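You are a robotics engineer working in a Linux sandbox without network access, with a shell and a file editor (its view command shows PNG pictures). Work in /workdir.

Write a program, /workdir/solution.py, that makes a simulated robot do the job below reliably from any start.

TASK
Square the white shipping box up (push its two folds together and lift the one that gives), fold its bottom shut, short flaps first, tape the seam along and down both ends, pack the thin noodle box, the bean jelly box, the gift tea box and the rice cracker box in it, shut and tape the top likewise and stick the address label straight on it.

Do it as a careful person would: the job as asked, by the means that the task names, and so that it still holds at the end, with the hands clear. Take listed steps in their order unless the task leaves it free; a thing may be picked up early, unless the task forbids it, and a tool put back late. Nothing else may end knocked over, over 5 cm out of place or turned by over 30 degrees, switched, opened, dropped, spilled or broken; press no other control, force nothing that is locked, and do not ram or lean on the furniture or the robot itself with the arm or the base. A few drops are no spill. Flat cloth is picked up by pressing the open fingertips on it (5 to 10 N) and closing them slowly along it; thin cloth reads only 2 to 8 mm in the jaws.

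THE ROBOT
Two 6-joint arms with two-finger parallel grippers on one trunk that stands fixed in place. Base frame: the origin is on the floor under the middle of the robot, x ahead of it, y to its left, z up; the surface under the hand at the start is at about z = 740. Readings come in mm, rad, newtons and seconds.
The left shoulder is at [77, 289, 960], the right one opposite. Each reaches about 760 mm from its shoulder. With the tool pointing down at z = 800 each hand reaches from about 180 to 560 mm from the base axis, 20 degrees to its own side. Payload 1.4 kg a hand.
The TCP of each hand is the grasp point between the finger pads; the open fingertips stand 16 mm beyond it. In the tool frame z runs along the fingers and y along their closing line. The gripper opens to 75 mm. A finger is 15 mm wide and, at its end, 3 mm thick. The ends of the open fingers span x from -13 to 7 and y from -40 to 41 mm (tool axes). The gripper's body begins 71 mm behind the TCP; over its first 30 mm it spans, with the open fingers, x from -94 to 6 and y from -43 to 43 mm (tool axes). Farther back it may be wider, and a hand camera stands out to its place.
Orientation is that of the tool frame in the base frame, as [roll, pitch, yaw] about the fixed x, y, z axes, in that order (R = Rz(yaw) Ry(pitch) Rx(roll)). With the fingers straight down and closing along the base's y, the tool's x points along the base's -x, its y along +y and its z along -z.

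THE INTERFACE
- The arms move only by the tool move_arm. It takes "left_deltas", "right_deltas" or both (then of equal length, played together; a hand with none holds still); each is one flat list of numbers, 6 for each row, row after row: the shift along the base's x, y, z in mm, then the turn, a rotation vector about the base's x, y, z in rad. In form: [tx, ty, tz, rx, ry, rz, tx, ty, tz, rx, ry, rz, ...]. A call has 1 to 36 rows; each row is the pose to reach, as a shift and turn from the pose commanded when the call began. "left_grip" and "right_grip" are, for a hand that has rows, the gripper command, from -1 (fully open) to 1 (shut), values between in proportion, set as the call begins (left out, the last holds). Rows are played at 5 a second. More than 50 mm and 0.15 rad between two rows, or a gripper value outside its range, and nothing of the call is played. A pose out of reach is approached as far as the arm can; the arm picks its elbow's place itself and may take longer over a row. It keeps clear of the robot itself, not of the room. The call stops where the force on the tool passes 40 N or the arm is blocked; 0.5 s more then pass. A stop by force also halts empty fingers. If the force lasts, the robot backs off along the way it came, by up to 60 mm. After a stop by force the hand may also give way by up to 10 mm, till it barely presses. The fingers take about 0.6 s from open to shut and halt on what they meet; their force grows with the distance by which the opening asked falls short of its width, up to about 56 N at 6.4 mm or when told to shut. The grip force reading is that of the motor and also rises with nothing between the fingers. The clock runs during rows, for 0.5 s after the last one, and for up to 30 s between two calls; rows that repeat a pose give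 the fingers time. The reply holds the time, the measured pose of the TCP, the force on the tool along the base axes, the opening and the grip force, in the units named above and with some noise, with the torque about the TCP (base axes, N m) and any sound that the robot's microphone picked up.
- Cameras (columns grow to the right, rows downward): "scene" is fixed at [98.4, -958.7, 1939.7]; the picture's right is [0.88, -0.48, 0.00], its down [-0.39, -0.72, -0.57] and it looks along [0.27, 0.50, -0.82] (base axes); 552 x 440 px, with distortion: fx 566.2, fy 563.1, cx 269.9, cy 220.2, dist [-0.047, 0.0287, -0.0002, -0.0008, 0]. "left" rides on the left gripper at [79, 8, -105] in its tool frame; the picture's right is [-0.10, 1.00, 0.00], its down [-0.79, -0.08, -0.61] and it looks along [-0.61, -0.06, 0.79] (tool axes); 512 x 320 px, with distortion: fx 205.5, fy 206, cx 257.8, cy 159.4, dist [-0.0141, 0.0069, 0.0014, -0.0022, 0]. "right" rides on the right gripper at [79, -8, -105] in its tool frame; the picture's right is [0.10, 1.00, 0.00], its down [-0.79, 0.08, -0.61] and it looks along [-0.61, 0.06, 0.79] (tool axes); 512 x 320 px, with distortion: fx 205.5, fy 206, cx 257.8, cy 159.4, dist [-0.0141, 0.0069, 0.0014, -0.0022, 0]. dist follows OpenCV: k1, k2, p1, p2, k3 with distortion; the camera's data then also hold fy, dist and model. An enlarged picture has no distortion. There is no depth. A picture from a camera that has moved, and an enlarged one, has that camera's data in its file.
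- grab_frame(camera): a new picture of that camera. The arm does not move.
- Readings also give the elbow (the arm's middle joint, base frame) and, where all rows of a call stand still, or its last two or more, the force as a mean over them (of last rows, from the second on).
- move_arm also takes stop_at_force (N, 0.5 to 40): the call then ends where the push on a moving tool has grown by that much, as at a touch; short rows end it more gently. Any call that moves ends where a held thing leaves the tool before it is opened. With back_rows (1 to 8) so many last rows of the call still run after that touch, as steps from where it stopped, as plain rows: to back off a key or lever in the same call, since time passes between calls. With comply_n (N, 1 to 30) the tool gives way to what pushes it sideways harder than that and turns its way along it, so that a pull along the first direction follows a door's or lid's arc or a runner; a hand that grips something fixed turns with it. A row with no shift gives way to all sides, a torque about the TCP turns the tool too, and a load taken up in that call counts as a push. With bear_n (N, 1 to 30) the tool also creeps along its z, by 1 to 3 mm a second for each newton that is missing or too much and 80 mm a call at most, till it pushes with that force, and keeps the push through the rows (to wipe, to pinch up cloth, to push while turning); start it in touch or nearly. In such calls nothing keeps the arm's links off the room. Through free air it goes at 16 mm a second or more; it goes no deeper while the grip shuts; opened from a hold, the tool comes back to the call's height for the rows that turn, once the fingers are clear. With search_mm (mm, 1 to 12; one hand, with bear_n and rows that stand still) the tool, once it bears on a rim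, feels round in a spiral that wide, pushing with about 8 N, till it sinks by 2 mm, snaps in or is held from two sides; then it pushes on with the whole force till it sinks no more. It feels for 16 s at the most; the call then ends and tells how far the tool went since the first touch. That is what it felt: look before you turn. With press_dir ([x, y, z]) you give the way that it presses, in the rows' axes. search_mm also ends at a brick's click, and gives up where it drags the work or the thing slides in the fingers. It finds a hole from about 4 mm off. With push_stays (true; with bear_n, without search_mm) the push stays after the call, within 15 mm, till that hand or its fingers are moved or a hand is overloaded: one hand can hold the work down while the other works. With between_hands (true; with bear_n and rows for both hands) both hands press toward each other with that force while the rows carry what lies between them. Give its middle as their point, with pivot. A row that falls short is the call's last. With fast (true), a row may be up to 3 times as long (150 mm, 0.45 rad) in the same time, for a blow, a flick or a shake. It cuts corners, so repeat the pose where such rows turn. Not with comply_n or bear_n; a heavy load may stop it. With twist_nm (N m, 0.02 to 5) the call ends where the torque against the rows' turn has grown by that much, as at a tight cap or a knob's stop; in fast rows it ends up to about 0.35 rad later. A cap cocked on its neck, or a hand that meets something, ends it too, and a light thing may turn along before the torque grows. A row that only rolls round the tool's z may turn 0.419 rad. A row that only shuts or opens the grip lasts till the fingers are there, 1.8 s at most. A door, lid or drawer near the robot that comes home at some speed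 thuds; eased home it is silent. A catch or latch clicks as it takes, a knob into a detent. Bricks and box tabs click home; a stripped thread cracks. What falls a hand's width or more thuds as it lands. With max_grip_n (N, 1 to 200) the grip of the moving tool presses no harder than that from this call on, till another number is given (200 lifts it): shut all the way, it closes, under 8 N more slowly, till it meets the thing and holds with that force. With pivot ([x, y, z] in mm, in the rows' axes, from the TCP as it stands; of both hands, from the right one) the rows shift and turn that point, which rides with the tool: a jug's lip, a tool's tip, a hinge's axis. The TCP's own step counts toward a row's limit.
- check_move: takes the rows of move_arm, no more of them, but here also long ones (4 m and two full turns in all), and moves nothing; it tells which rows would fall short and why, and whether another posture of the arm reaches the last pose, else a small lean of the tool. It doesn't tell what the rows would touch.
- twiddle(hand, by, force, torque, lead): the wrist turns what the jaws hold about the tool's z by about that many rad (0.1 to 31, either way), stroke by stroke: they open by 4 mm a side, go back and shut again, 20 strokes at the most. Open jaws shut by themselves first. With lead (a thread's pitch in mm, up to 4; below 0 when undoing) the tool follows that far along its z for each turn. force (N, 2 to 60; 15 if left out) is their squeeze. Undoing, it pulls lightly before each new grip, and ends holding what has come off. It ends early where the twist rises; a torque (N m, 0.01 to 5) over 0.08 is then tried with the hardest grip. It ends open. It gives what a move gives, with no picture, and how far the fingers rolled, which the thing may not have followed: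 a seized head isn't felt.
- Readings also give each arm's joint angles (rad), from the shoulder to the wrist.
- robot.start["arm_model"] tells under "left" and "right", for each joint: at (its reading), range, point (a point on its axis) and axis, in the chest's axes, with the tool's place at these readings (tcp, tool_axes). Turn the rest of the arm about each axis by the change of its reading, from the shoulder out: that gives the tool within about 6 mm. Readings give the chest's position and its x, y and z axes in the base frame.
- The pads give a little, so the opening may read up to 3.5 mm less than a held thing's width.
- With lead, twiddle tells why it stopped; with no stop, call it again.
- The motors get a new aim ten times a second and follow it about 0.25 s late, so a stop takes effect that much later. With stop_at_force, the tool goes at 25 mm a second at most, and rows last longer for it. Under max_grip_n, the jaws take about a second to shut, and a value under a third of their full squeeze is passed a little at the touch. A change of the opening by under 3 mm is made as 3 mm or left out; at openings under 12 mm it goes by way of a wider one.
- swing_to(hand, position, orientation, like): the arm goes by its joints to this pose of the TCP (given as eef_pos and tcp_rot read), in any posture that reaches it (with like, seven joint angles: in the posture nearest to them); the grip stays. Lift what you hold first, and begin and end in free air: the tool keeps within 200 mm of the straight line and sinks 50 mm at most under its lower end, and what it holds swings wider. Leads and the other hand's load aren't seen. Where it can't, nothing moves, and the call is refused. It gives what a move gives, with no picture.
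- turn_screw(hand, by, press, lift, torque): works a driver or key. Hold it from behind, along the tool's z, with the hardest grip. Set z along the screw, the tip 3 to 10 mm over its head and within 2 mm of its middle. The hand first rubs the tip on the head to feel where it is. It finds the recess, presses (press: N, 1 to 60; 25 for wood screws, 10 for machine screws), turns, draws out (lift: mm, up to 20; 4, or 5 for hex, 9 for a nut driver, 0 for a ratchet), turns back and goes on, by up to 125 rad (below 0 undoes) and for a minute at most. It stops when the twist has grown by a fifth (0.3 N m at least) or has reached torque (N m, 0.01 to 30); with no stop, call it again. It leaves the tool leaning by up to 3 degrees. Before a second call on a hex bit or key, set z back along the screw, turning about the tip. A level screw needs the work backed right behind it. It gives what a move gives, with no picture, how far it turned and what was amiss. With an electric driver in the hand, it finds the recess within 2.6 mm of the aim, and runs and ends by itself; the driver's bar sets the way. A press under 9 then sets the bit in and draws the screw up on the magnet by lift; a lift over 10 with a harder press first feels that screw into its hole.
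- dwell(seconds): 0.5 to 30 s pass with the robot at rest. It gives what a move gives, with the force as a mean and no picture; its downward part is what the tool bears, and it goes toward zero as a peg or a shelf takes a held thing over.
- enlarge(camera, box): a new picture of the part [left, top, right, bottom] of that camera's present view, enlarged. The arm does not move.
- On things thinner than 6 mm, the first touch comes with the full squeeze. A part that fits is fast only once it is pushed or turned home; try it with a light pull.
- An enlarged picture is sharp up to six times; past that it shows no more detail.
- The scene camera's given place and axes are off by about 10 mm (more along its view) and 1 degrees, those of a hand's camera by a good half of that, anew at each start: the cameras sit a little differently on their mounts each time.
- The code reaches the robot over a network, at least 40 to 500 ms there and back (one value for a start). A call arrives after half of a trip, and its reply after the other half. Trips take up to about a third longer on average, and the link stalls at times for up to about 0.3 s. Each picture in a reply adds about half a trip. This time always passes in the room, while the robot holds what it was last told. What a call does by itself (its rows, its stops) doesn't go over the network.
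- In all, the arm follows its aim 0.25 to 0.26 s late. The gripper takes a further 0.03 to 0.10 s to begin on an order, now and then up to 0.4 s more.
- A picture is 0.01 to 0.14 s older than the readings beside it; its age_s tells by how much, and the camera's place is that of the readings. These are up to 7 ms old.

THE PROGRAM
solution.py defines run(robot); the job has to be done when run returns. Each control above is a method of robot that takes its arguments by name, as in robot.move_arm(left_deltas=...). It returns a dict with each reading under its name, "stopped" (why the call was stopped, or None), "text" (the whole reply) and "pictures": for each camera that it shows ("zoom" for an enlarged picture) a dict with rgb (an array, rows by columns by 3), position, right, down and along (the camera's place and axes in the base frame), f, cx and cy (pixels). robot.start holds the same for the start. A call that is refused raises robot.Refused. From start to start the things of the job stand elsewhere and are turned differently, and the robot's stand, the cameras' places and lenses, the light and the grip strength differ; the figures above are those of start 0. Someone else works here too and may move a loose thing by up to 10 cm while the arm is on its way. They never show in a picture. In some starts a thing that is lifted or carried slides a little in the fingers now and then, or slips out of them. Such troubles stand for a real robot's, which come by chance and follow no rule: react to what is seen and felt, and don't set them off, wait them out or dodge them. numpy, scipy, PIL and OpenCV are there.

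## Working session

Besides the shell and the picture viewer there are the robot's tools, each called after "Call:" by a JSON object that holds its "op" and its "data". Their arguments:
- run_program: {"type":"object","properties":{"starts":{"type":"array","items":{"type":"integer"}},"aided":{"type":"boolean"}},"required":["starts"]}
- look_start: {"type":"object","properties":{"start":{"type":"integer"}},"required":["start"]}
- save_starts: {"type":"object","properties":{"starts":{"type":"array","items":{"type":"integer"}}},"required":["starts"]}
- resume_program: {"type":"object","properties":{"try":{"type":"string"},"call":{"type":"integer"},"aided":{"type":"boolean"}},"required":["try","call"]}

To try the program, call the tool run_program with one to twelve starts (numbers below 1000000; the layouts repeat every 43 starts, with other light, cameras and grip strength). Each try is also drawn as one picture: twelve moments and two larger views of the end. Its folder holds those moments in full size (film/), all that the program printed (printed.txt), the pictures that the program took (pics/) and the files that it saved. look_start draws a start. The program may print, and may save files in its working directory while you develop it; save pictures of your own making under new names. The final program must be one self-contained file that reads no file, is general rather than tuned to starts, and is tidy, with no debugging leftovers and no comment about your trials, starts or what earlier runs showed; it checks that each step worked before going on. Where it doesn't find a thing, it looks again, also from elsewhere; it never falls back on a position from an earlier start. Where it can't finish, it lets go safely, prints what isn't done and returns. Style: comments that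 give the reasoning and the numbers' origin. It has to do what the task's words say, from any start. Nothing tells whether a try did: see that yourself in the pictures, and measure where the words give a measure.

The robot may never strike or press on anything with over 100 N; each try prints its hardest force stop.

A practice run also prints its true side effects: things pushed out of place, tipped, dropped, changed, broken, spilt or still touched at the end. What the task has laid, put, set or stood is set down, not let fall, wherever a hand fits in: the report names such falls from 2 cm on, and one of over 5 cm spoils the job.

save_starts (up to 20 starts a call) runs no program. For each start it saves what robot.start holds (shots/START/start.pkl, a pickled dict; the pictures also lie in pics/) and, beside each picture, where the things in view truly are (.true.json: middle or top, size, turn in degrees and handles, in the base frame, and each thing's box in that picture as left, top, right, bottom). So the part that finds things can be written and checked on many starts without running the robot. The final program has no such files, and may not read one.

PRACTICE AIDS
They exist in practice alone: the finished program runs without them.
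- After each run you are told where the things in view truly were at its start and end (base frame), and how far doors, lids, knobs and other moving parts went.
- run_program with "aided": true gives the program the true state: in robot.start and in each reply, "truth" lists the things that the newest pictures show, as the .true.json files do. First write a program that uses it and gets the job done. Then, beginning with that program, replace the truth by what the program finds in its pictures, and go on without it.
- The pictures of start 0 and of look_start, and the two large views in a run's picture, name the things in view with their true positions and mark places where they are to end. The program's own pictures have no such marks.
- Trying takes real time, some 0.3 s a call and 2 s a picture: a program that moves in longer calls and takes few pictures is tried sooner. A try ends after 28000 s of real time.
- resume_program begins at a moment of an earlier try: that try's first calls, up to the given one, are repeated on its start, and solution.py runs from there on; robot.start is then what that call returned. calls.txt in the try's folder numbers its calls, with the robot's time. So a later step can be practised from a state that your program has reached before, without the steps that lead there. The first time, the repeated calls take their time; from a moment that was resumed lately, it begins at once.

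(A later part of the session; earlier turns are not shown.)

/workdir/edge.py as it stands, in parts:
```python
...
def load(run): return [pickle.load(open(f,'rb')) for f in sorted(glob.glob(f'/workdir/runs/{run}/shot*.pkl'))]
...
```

View /workdir/v/a.png

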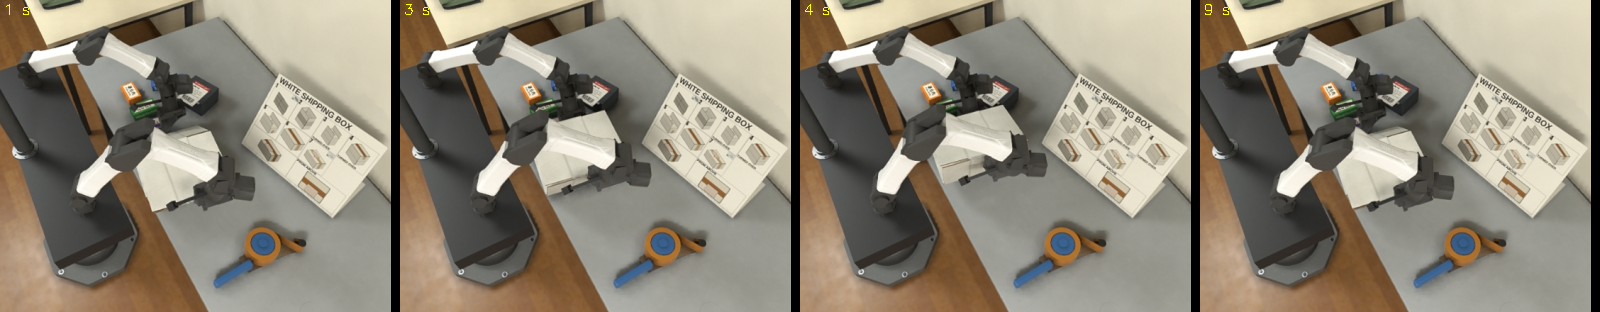

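```bash
cd /workdir && cat core.py
```

```text
import numpy as np
import cv2
from scipy.ndimage import gaussian_filter, map_coordinates
from scipy.optimize import least_squares
from scipy.spatial.transform import Rotation

HANDS = ('left', 'right')
X, Y, Z = np.eye(3)
TABLE = 740.0
TIP = 16.0                      # the fingertips stand this far beyond the TCP


class Trouble(Exception):
    """A step did not work and cannot be mended."""


def vec(*a):
    return np.array(a, float)


def unit(v):
    v = np.asarray(v, float)
    return v / np.linalg.norm(v)


def cross(a, b):
    return np.array([a[1] * b[2] - a[2] * b[1], a[2] * b[0] - a[0] * b[2], a[0] * b[1] - a[1] * b[0]])


def sind(a):
    return np.sin(np.radians(a))


def cosd(a):
    return np.cos(np.radians(a))


def wrap(a, period=360.0):
    return (a + period / 2) % period - period / 2


def heading(v):
    return float(np.degrees(np.arctan2(v[1], v[0])))


def rot(axis, angle):
    """Rotation matrix about a unit axis, angle in rad."""
    x, y, z = axis
    c, s = np.cos(angle), np.sin(angle)
    k = 1 - c
    return np.array([[c + x * x * k, x * y * k - z * s, x * z * k + y * s],
                     [y * x * k + z * s, c + y * y * k, y * z * k - x * s],
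                     [z * x * k - y * s, z * y * k + x * s, c + z * z * k]])


def turn(axis, degrees):
    return rot(axis, np.radians(degrees))


def expm(v):
    n = np.linalg.norm(v)
    return np.eye(3) if n < 1e-12 else rot(np.asarray(v) / n, n)


def logm(R):
    v = vec(R[2, 1] - R[1, 2], R[0, 2] - R[2, 0], R[1, 0] - R[0, 1]) / 2
    s, c = np.linalg.norm(v), (np.trace(R) - 1) / 2
    if c < -0.9:
        return Rotation.from_matrix(R).as_rotvec()
    return v if s < 1e-9 else v * np.arctan2(s, c) / s


def tool(z, x=None, y=None):
    """Tool orientation with the fingers along z and its x (or y) as near to the given one as can be."""
    z = unit(z)
    x = cross(y, z) if x is None else np.asarray(x, float)
    x = unit(x - z * (x @ z))
    return np.c_[x, cross(z, x), z]


def by_tip(p, R):
    """TCP pose that puts the fingertips at p."""
    return np.asarray(p, float) - TIP * R[:, 2], R


def between(a, b, s):
    return a[0] + (b[0] - a[0]) * s, expm(s * logm(b[1] @ a[1].T)) @ a[1]


# ---------------------------------------------------------------- the arms

class Arm:
    """Kinematics of one arm: as the motors read it, and as it truly stands."""
    JOINTS = [0, 1, 3, 4, 5, 6]                         # the third reading is a fixed dummy
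    MASS = (1.24, 0.85, 0.46, 0.35, 0.7)                # kg, upper arm to gripper: rough, they only scale the sag
    SAG = np.radians([0, 0.045, 0.03, 0.42, 0.7, 0])    # rad per N m of gravity, measured with the hand cameras

    def __init__(self, model, chest):
        self.at = np.array(model['at'])[self.JOINTS]
        self.range = np.array(model['range'])[self.JOINTS]
        self.point = np.array(model['point'])[self.JOINTS] + chest
        self.axis = np.array([unit(a) for a in np.array(model['axis'])[self.JOINTS]])
        self.tcp = np.array(model['tcp']) + chest
        self.axes = Rotation.from_matrix(np.array(model['tool_axes']).T).as_matrix()
        self.base = self.point[0]
        # Joint zeros (6, rad), tilt (2, rad) and shift (3, mm) of the foot, shift (3, mm) and turn (3, rad) of the camera.
        self.error = np.zeros(17)

    def chain(self, q):
        """TCP, tool axes, and each joint's point and axis for these joint angles."""
        R, t, points, axes = np.eye(3), np.zeros(3), [], []
        for p, a, d in zip(self.point, self.axis, q - self.at):
            points.append(R @ p + t)
            axes.append(R @ a)
            step = rot(a, d)
            t = t + R @ (p - step @ p)
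            R = R @ step
        return R @ self.tcp + t, R @ self.axes, np.array(points), np.array(axes)

    def sag(self, q):
        p, R, points, axes = self.chain(q)
        centres = np.vstack([(points[1:5] + points[2:6]) / 2, p + R @ vec(-40, 0, -100)])
        out = np.zeros(6)
        for i in range(1, 5):
            moment = (centres[i - 1:] - points[i]).T @ self.MASS[i - 1:]
            out[i] = self.SAG[i] * (axes[i] @ cross(moment, -Z)) * 9.81e-3
        return out

    def foot(self, error):
        R = expm(vec(error[6], error[7], 0))
        return self.base - R @ self.base + error[8:11], R

    def true_pose(self, q, error=None, sag=None):
        error = self.error if error is None else error
        p, R = self.chain(q + error[:6] + (self.sag(q) if sag is None else sag))[:2]
        t, F = self.foot(error)
        return F @ p + t, F @ R

    def solve(self, pose, q, steps=40):
        """Joint angles for a pose as the motors would read it, and by how much they miss it (mm)."""
        q = np.array(q, float)
        for _ in range(steps):
            p, R, points, axes = self.chain(q)
            miss = np.r_[pose[0] - p, 200 * logm(pose[1] @ R.T)]        # a rad counts as 200 mm, the hand's length
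            if miss @ miss < 0.01:
                break
            J = np.vstack([np.cross(axes, p - points).T, 200 * axes.T])
            step = np.linalg.solve(J.T @ J + 30 * np.eye(6), J.T @ miss)
            step *= min(1.0, 0.5 / np.abs(step).max())
            new = np.clip(q + step, self.range[:, 0] - 0.3, self.range[:, 1] + 0.3)
            if np.abs(new - q).max() < 1e-4:
                break
            q = new
        return q, float(np.linalg.norm(miss))

    def readings_for(self, pose, q):
        """Joint readings at which the tool truly has this pose, and the room left (rad; below 0: out of reach)."""
        t, F = self.foot(self.error)
        true, miss = self.solve((F.T @ (pose[0] - t), F.T @ pose[1]), q + self.error[:6])
        q = true - self.error[:6] - self.sag(true)
        room = min((q - self.range[:, 0]).min(), (self.range[:, 1] - q).min())
        return q, room if miss < 1 else min(room, -miss / 200)

    def posture(self, pose):
        """As readings_for, starting from an elbow-up posture that faces the pose."""
        wrist = pose[0] + pose[1] @ vec(-44, 0, -166)
        swing = np.radians(heading(wrist - self.base)) * self.axis[0, 2]
        return self.readings_for(pose, vec(swing, 0.5, 1.3, 0.7, 1.57, 0))


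class Robot:
    """Moves the hands in true coordinates, and keeps track of what they were told."""

    def __init__(self, robot):
        self.robot = robot
        self.now = dict(robot.start)
        self.arm = {h: Arm(robot.start['arm_model'][h], np.array(robot.start['chest position'])) for h in HANDS}
        self.aim = {h: self.joints(h) for h in HANDS}            # commanded joint angles
        self.told = {h: self.read_pose(h) for h in HANDS}        # commanded pose, in the motors' terms
        self.scene_error = np.zeros(6)

    def call(self, name, **args):
        reply = getattr(self.robot, name)(**args)
        self.now.update(reply)
        return reply

    def joints(self, h):
        return np.array(self.now[h + '_joint angles'])[Arm.JOINTS]

    def read_pose(self, h):
        return np.array(self.now[h + '_eef_pos']), Rotation.from_euler('xyz', self.now[h + '_tcp_rot']).as_matrix()

    def pose(self, h):
        """Where the TCP truly is."""
        return self.arm[h].true_pose(self.joints(h))

    def goal(self, h):
        """Where the TCP would truly be if it followed its command."""
        return self.arm[h].true_pose(self.aim[h])

    def tip(self, h):
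        p, R = self.pose(h)
        return p + TIP * R[:, 2]

    def gap(self, h):
        return self.now[h + '_finger_gap']

    def force(self, h):
        return np.array(self.now[h + '_ft_force'])

    def play(self, tracks, grip=None, **options):
        """Plays lists of joint readings, one row each. Returns why it stopped, or None."""
        n = max(len(t) for t in tracks.values())
        tracks = {h: list(t) + [t[-1]] * (n - len(t)) for h, t in tracks.items()}
        for first in range(0, n, 36):
            args = dict(options)
            poses = {h: [self.arm[h].chain(q)[:2] for q in t[first:first + 36]] for h, t in tracks.items()}
            for h, rows in poses.items():
                p0, R0 = self.told[h]
                args[h + '_deltas'] = [float(x) for p, R in rows for x in np.r_[p - p0, logm(R @ R0.T)]]
                if grip and h in grip and first == 0:
                    args[h + '_grip'] = float(grip[h])
            reply = self.call('move_arm', **args)
            short = [line for line in reply['text'].split('\n') if 'out of reach' in line]
            why = reply['stopped'] or (short[0] if short else None)
            for h, rows in poses.items():
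                if why:
                    self.aim[h], self.told[h] = self.joints(h), self.read_pose(h)
                else:
                    self.aim[h], self.told[h] = tracks[h][first + len(rows) - 1], rows[-1]
            if why:
                return why
        return None

    def track(self, h, poses):
        q, out = self.aim[h], []
        for pose in poses:
            q, room = self.arm[h].readings_for(pose, q)
            if room < -0.06:
                raise Trouble(f'the {h} hand cannot reach {np.round(pose[0])} ({room:.2f}, {np.round(q, 2).tolist()})')
            limits = self.arm[h].range
            out.append(np.clip(q, limits[:, 0] + 0.004, limits[:, 1] - 0.004))
        return out

    def move(self, left=None, right=None, speed=150, spin=0.6, hold=0, grip=None, **options):
        """Straight lines through the given poses, both hands in step; speed in mm/s, spin in rad/s."""
        ways = {h: w if isinstance(w, list) else [w] for h, w in zip(HANDS, (left, right)) if w is not None}
        legs = max(len(w) for w in ways.values())
        ways = {h: [self.goal(h)] + w + [w[-1]] * (legs - len(w)) for h, w in ways.items()}
        poses = {h: [] for h in ways}
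        for k in range(legs):
            time = max(max(np.linalg.norm(w[k + 1][0] - w[k][0]) / speed,
                           np.linalg.norm(logm(w[k + 1][1] @ w[k][1].T)) / spin) for w in ways.values())
            n = max(1, int(np.ceil(time * 5 - 0.05)))               # five rows a second
            for h, w in ways.items():
                poses[h] += [between(w[k], w[k + 1], (i + 1) / n) for i in range(n)]
        return self.play({h: self.track(h, p + [p[-1]] * hold) for h, p in poses.items()}, grip, **options)

    def swing(self, left=None, right=None, speed=220, spin=0.7, grip=None):
        """Goes to a pose by the joints, which gets round the wrist's limits."""
        tracks = {}
        for h, pose in zip(HANDS, (left, right)):
            if pose is None:
                continue
            arm, start, n = self.arm[h], self.aim[h], 4
            end, room = arm.posture(pose)
            if room < 0:
                raise Trouble(f'the {h} hand cannot reach {np.round(pose[0])} ({room:.2f}, {np.round(end, 2).tolist()})')
            while True:
                rows = [arm.chain(start + (end - start) * i / n)[:2] for i in range(n + 1)]
                load = 5 * max(max(np.linalg.norm(a[0] - b[0]) / speed, np.linalg.norm(logm(a[1] @ b[1].T)) / spin)
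                               for a, b in zip(rows, rows[1:]))
                if load <= 1:
                    break
                n = int(n * load) + 1
            tracks[h] = [start + (end - start) * (i + 1) / n for i in range(n)]
        return self.play(tracks, grip)

    def settle(self, left=None, right=None, within=1.2, tries=3):
        """In free air: makes up for the joints' friction, which leaves the tool some mm short of its command."""
        want = {h: self.track(h, [p])[0] for h, p in zip(HANDS, (left, right)) if p is not None}
        for _ in range(tries):
            tracks = {}
            for h, q in want.items():
                if np.linalg.norm(self.arm[h].true_pose(q)[0] - self.pose(h)[0]) > within:
                    limits = self.arm[h].range
                    new = self.aim[h] + np.clip(q - self.joints(h), -0.03, 0.03)
                    tracks[h] = [np.clip(new, limits[:, 0] + 0.004, limits[:, 1] - 0.004)]
            if not tracks:
                break
            self.play(tracks)

    def grip(self, h, value, rows=4, **options):
        return self.play({h: [self.aim[h]] * rows}, {h: value}, **options)
```

```bash
cd /workdir && cat dv.py && cat solution.py && cat mont.py && ls && ls runs
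```

```text
"""development wrapper: logging, shots, checkpoints, truth"""
from core import *
import pickle, os, glob
np.set_printoptions(precision=1,suppress=True,linewidth=220)
_log=[None]
def log(*a):
    if _log[0] is None: _log[0]=open('log.txt','a')
    print(*a,file=_log[0],flush=True)
class Dev(Robot):
    def __init__(s,robot,state=None):
        s.shots=0
        if state is None:
            s.calls=0; s.truth={}; Robot.__init__(s,robot); s.see(robot.start); s.scene=robot.start['pictures']['scene']
        else:
            s.__dict__.update(pickle.load(open(state,'rb'))); s.robot=robot; s.shots=0
    def see(s,r):
        for t in r.get('truth') or []: s.truth[t['name'].replace('white shipping ','')]=t
    def call(s,name,**a):
        r=Robot.call(s,name,**a); s.calls+=1; s.see(r); return r
    def save(s,name):
        pickle.dump({k:v for k,v in s.__dict__.items() if k!='robot'},open(name+'.ck','wb')); log('## checkpoint',name,'call',s.calls)
    def play(s,tracks,grip=None,**o):
        why=Robot.play(s,tracks,grip,**o)
        if why: log('   !',why[:170])
        return why
    def rep(s,tag='',hs=HANDS):
        for h in ([hs] if isinstance(hs,str) else hs):
            p,R=s.pose(h); g,G=s.goal(h)
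            log(f"{tag} t={s.now['clock']} {h[0]} tip={s.tip(h)} e={p-g} er={np.degrees(logm(R@G.T))} F={s.force(h)} g={s.gap(h)}")
    def shot(s,cam='scene',box=None,tag=''):
        r=s.call('enlarge',camera=cam,box=[int(x) for x in box]) if box is not None else s.call('grab_frame',camera=cam)
        pic=dict(r['pictures']['zoom' if box is not None else cam]); pic['cam']=cam; pic['tag']=tag
        pic['state']={k:v for k,v in s.now.items() if k!='pictures'}; pic['truth']=dict(s.truth)
        pickle.dump(pic,open(f'shot{s.shots:03d}.pkl','wb')); s.shots+=1
        return pic
    def look(s,p,size=300,tag=''):
        c=s.scene; d=np.array(p)-c['position']; z=d@c['along']; u=c['cx']+c['f']*(d@c['right'])/z; v=c['cy']+c['f']*(d@c['down'])/z; k=size/2*c['f']/z
        return s.shot('scene',[max(0,u-k*1.25),max(0,v-k),min(552,u+k*1.25),min(440,v+k)],tag)
    def angles(s,tag=''):
        fresh={t['name'].replace('white shipping ','') for t in s.now.get('truth') or []}
        log('   ang',tag,' '.join(f"{k.replace('box ','').replace(' flap','').replace(' bottom','B').replace(' top','T').replace(' wall','W')}={t['now']:.0f}" for k,t in sorted(s.truth.items()) if 'now' in t and k in fresh),
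            *[(k,t.get('centre',t.get('top')),t['yaw'],t.get('tilt')) for k,t in s.truth.items() if k in fresh and k=='box'])
    def load_cal(s,n):
        for h,e in pickle.load(open(f'/workdir/cal{n}.pkl','rb')).items(): s.arm[h].error=e
KP=vec(80,80,80,12,12,12)
def pushing(b,h,pose,F):
    q=b.arm[h].readings_for(pose,b.joints(h))[0]; p,R,P,A=b.arm[h].chain(q)
    return q+np.cross(A,p+TIP*R[:,2]-P)@F/1000/KP
def ramp(b,qs,n):
    return b.play({h:[b.aim[h]+(q-b.aim[h])*(i+1)/n for i in range(n)] for h,q in qs.items()})
import sys; sys.path.insert(0,'/workdir')
from dv import *
def run(robot):
    b=Dev(robot,'/workdir/runs/010_start0/open.ck'); t=b.truth['box']; Rb=turn(Z,t['yaw']); u,v=Rb[:,0],Rb[:,1]
    O=vec(*t['centre'][:2],740)
    RL=tool(sind(28)*u-cosd(28)*Z,-v); RR=tool(-sind(12)*u-cosd(12)*Z,-v)
    L=by_tip(O-119*u-2*Z,RL)
    def arc(a,r=162):
        k=np.interp(a,[30,60,90],[12,30,40])
        return by_tip(O+(120+r*cosd(a)+3*sind(a))*u+(3+r*sind(a)-3*cosd(a))*Z,tool(-sind(k)*u-cosd(k)*Z,-v))
    ramp(b,{'left':pushing(b,'left',L,6*u),'right':pushing(b,'right',arc(30,168),-6*u)},10); b.rep('relax'); b.shot(); b.angles()
    ramp(b,{'left':pushing(b,'left',L,2*u),'right':pushing(b,'right',arc(45,164),-3*u)},10); b.rep('45'); b.shot(); b.angles()
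    for a0,a1 in ((45,60),(60,75),(75,90)):
        b.move(right=[arc(a,158) for a in np.arange(a0+3,a1+1,3)]); b.rep(f'arc{a1}'); b.shot(); b.angles()
    b.save('sq')
    for a in (80,70,55,40):
        b.move(right=arc(a,158),speed=50); b.shot(); b.angles(f'back{a}')
    b.call('dwell',seconds=8); b.shot(); b.angles('later')
import sys,glob,pickle,cv2,numpy as np
run=sorted(glob.glob('/workdir/runs/*'))[-1] if len(sys.argv)<2 or sys.argv[1]=='-' else glob.glob('/workdir/runs/'+sys.argv[1]+'*')[0]
f=sorted(glob.glob(run+'/shot*.pkl'))
idx=list(range(len(f))) if len(sys.argv)<3 or sys.argv[2]=='-' else eval('list('+sys.argv[2]+')')
cols=int(sys.argv[3]) if len(sys.argv)>3 else 3
W=int(sys.argv[4]) if len(sys.argv)>4 else 500; Hh=int(W*0.78)
ims=[]
for i in idx:
    if i>=len(f): continue
    p=pickle.load(open(f[i],'rb')); im=np.ascontiguousarray(p['rgb'][...,::-1])
    k=min(W/im.shape[1],Hh/im.shape[0]); im=cv2.resize(im,None,fx=k,fy=k,interpolation=cv2.INTER_AREA if k<1 else cv2.INTER_CUBIC)
    c=np.zeros((Hh,W,3),np.uint8); c[:im.shape[0],:im.shape[1]]=im[:Hh,:W]
    cv2.putText(c,f"{i} {p['cam'][0]} {p['tag']}",(3,14),0,0.5,(0,255,255),1); ims.append(c)
while len(ims)%cols: ims.append(ims[0]*0)
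cv2.imwrite('/workdir/v/a.png',np.vstack([np.hstack(ims[i:i+cols]) for i in range(0,len(ims),cols)])); print(run,len(f))
__pycache__
cal0.pkl
cal1.pkl
cal7.pkl
calib.py
calib2.py
calib3.py
core.py
dev.py
dv.py
edge.py
kin.py
mkcal.py
mont.py
pics
reach.py
rect.py
runs
shots
solution.py
start0
v
002_start0
003_start0
004_start0
005_start0
006_start0
007_start0
007_start1
007_start7
008_start0
009_start0
010_start0
011_start0
```

View /workdir/start0/pics/000_scene.png

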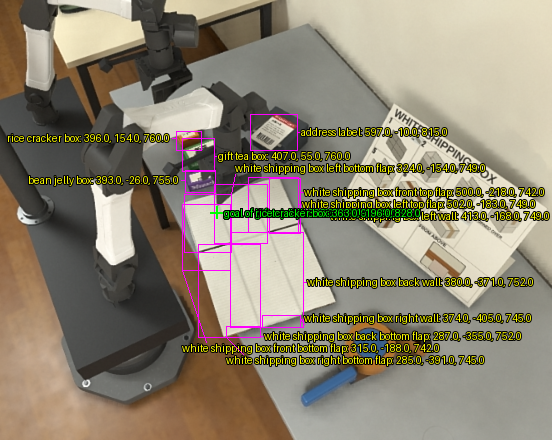

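```bash
cd /workdir && ls v pics | head -60; ls runs/002_start0 runs/002_start0/pics | head -40; cat runs/011_start0/log.txt; python3 mont.py 011 - 3 500
```

```text
pics:

v:
a.png
b.png
runs/002_start0:
calls.txt
film
film.png
pics
printed.txt
solution.py

runs/002_start0/pics:
000_left.json
000_left.png
000_right.json
000_right.png
000_scene.json
000_scene.png
001_zoom.json
001_zoom.png
002_zoom.json
002_zoom.png
003_zoom.json
003_zoom.png
004_zoom.json
004_zoom.png
005_zoom.json
005_zoom.png
006_zoom.json
006_zoom.png
007_zoom.json
007_zoom.png
relax t=30.8 l tip=[426.3 -88.8 740.5] e=[  6.9  28.5 -11.4] er=[ 6.1 -0.1  1.5] F=[-1.5  5.9  1.9] g=0.0
relax t=30.8 r tip=[ 363.7 -470.1  823. ] e=[  0.4 -27.3  -3.9] er=[-5.7 -0.5  0.7] F=[ 0.7 -7.3  0.7] g=0.0
   ang  backB=-0 backT=-0 backW=150 frontT=0 leftB=-0 leftT=-0 leftW=30 rightB=-0 rightW=30 ('box', [407.0, -207.0, 742.0], -99.0, 0)
45 t=33.8 l tip=[426.6 -88.2 741.2] e=[ 2.9 10.7 -1.3] er=[ 1.8 -0.2  0.6] F=[ 5.8 -1.2  1.1] g=0.0
45 t=33.8 r tip=[ 368.7 -447.6  855.4] e=[ -0.5 -18.3  -3.8] er=[-4.2 -0.2  0.4] F=[-2.9 -2.1 -0.2] g=0.0
   ang  backB=-0 backT=-0 backW=136 frontT=0 leftB=-0 leftT=-0 leftW=44 rightB=-0 rightW=44 ('box', [408.0, -207.0, 742.0], -99.0, 0)
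arc60 t=35.9 l tip=[426.6 -88.2 741.2] e=[ 2.9 10.7 -1.3] er=[ 1.8 -0.2  0.6] F=[ 4.  -0.8  0.4] g=0.0
arc60 t=35.9 r tip=[ 374.2 -422.5  874.9] e=[ -1.3 -15.6  -3. ] er=[-3.4 -0.4  0.1] F=[-5.8 -2.1  0.4] g=0.0
   ang  backB=-0 backT=-0 backW=125 frontT=0 leftB=-0 leftT=-0 leftW=55 rightB=-0 rightW=55 ('box', [408.0, -208.0, 742.0], -99.0, 0)
arc75 t=37.9 l tip=[426.5 -88.1 740.7] e=[ 2.7 10.8 -1.8] er=[ 1.8 -0.2  0.6] F=[ 2.7 -0.6  1.4] g=0.0
arc75 t=37.9 r tip=[ 380.5 -378.7  890.8] e=[-0.7 -9.5 -3.8] er=[-1.9 -0.  -0. ] F=[ 1.9 -3.6 -0.5] g=0.0
   ang  backB=-0 backT=-0 backW=116 frontT=0 leftB=-0 leftT=-0 leftW=64 rightB=-0 rightW=64 ('box', [408.0, -208.0, 752.0], -99.0, 4)
arc90 t=39.9 l tip=[426.5 -88.1 740.7] e=[ 2.7 10.8 -1.8] er=[ 1.8 -0.2  0.6] F=[2.8 0.1 0.9] g=0.0
arc90 t=39.9 r tip=[ 387.4 -338.1  897.5] e=[-0.3 -9.2 -3.2] er=[-2.1 -0.1  0.1] F=[ 4.4 -6.4 -0.8] g=0.0
   ang  backB=-0 backT=-0 backW=123 frontT=0 leftB=-0 leftT=-0 leftW=57 rightB=-0 rightW=57 ('box', [409.0, -203.0, 781.0], -99.0, 18)
## checkpoint sq call 31
   ang back80 backB=-0 backT=-0 backW=131 frontT=0 leftB=-0 leftT=-0 leftW=49 rightB=-0 rightW=49 ('box', [409.0, -202.0, 785.0], -99.0, 20)
   ang back70 backB=-0 backT=-0 backW=139 frontT=0 leftB=-0 leftT=-0 leftW=41 rightB=-0 rightW=41 ('box', [408.0, -203.0, 785.0], -99.0, 21)
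   ang back55 backB=-0 backT=-0 backW=141 frontT=0 leftB=-0 leftT=-0 leftW=39 rightB=-0 rightW=39 ('box', [408.0, -208.0, 770.0], -99.0, 14)
   ang back40 backB=-0 backT=-0 backW=141 frontB=0 frontT=0 leftB=-0 leftT=-0 leftW=39 rightB=-0 ('box', [408.0, -211.0, 753.0], -99.0, 5)
   ang later backB=-0 backT=-0 backW=141 frontB=0 frontT=0 leftB=-0 leftT=-0 leftW=39 rightB=-0 ('box', [407.0, -211.0, 753.0], -99.0, 5)
/workdir/runs/011_start0 10
```

View /workdir/v/a.png

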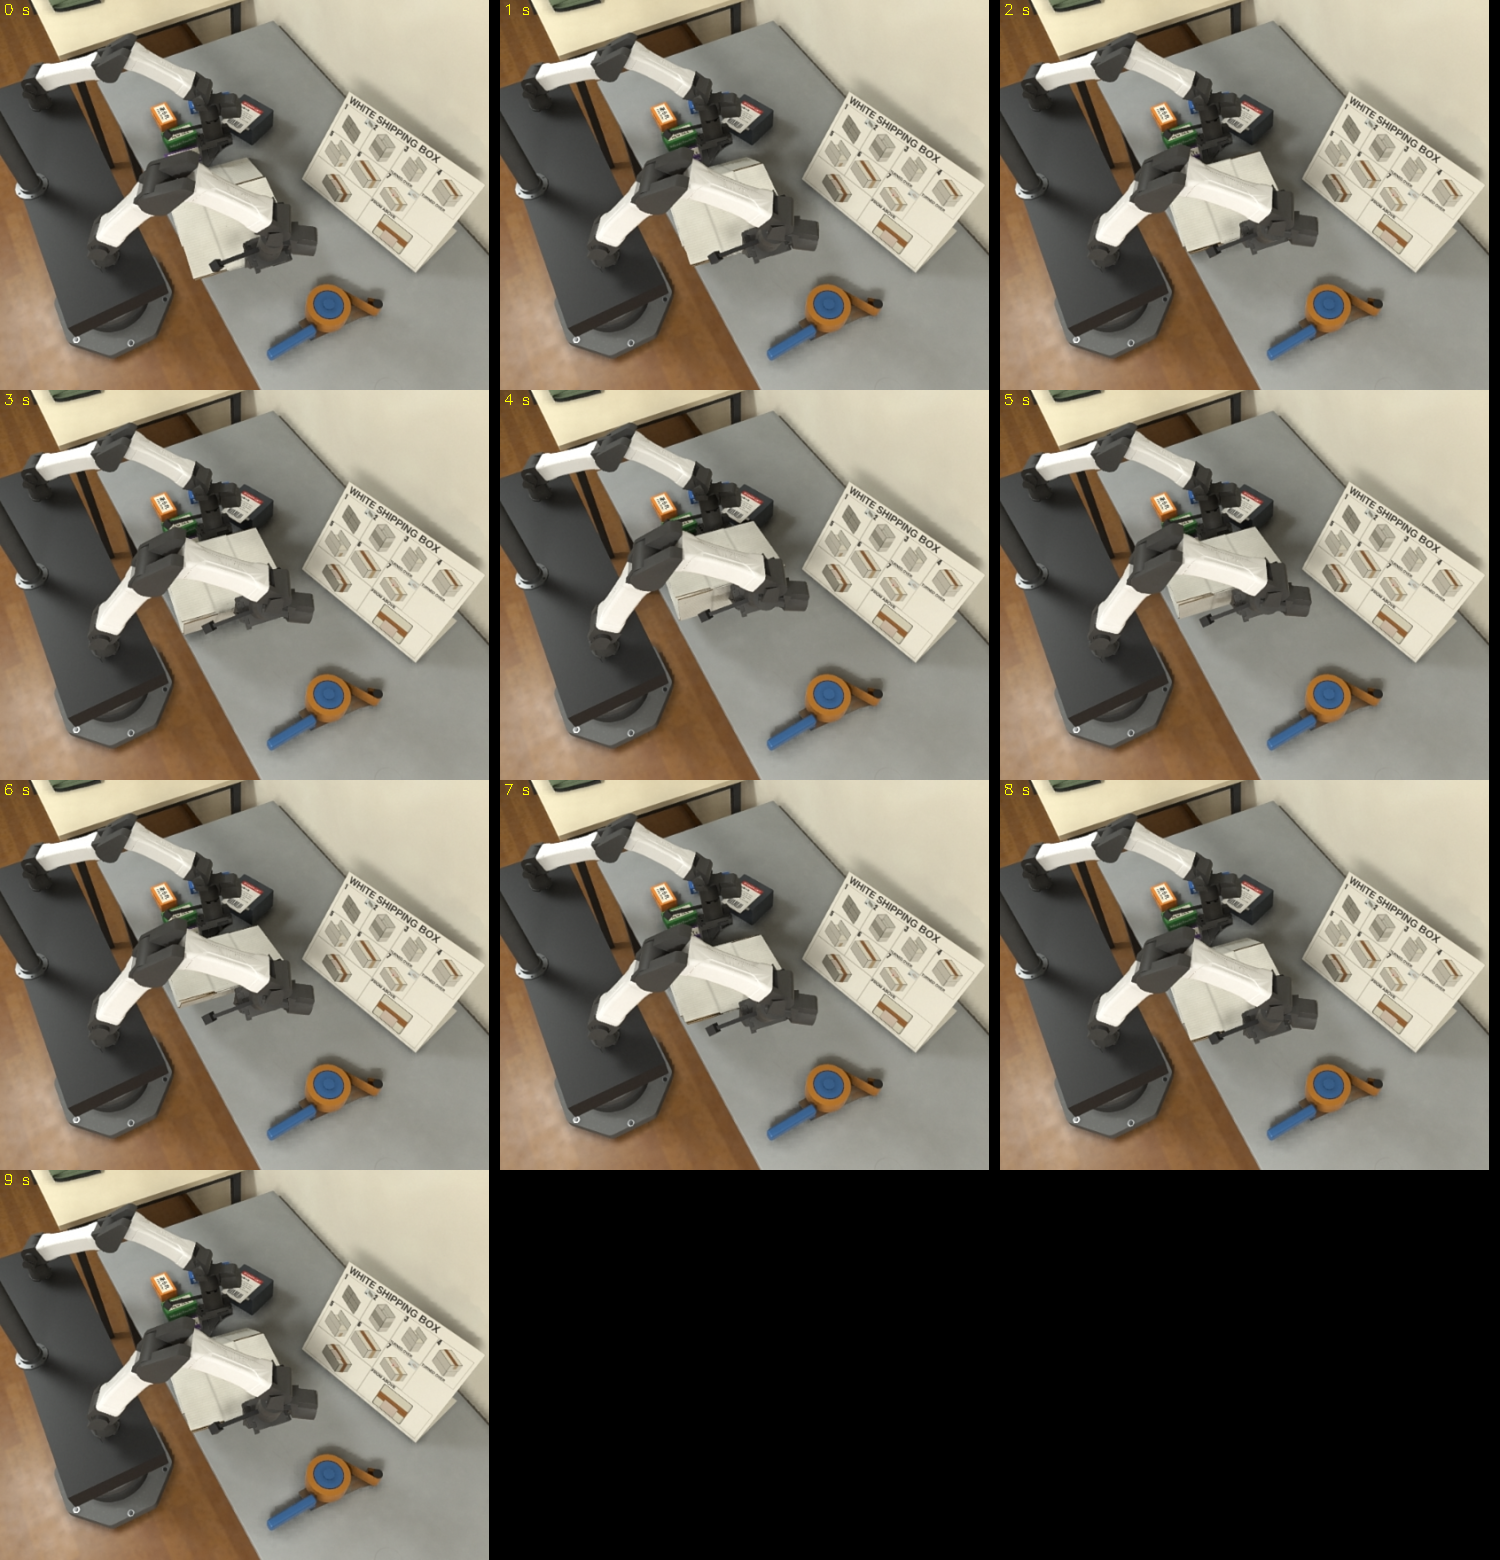

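```bash
cd /workdir && python3 -c "
import cv2,numpy as np
ims=[cv2.imread(f'runs/002_start0/pics/00{i}_zoom.png') for i in range(1,8)]
print([i.shape for i in ims])
ims=[cv2.resize(i,(552,443)) for i in ims]+[np.zeros((443,552,3),np.uint8)]*2
cv2.imwrite('v/a.png',np.vstack([np.hstack(ims[0:3]),np.hstack(ims[3:6]),np.hstack(ims[6:9])]))
"; cat start0/pics/000_scene.true.json 2>/dev/null | head -c 100; python3 -c "
import json
for t in json.load(open('/workdir/shots/0/pics/000_scene.true.json')): print(t)
" | cut -c1-330
```

```text
[(443, 552, 3), (443, 552, 3), (443, 552, 3), (443, 552, 3), (443, 552, 3), (443, 552, 3), (443, 552, 3)]
time_s
things
```

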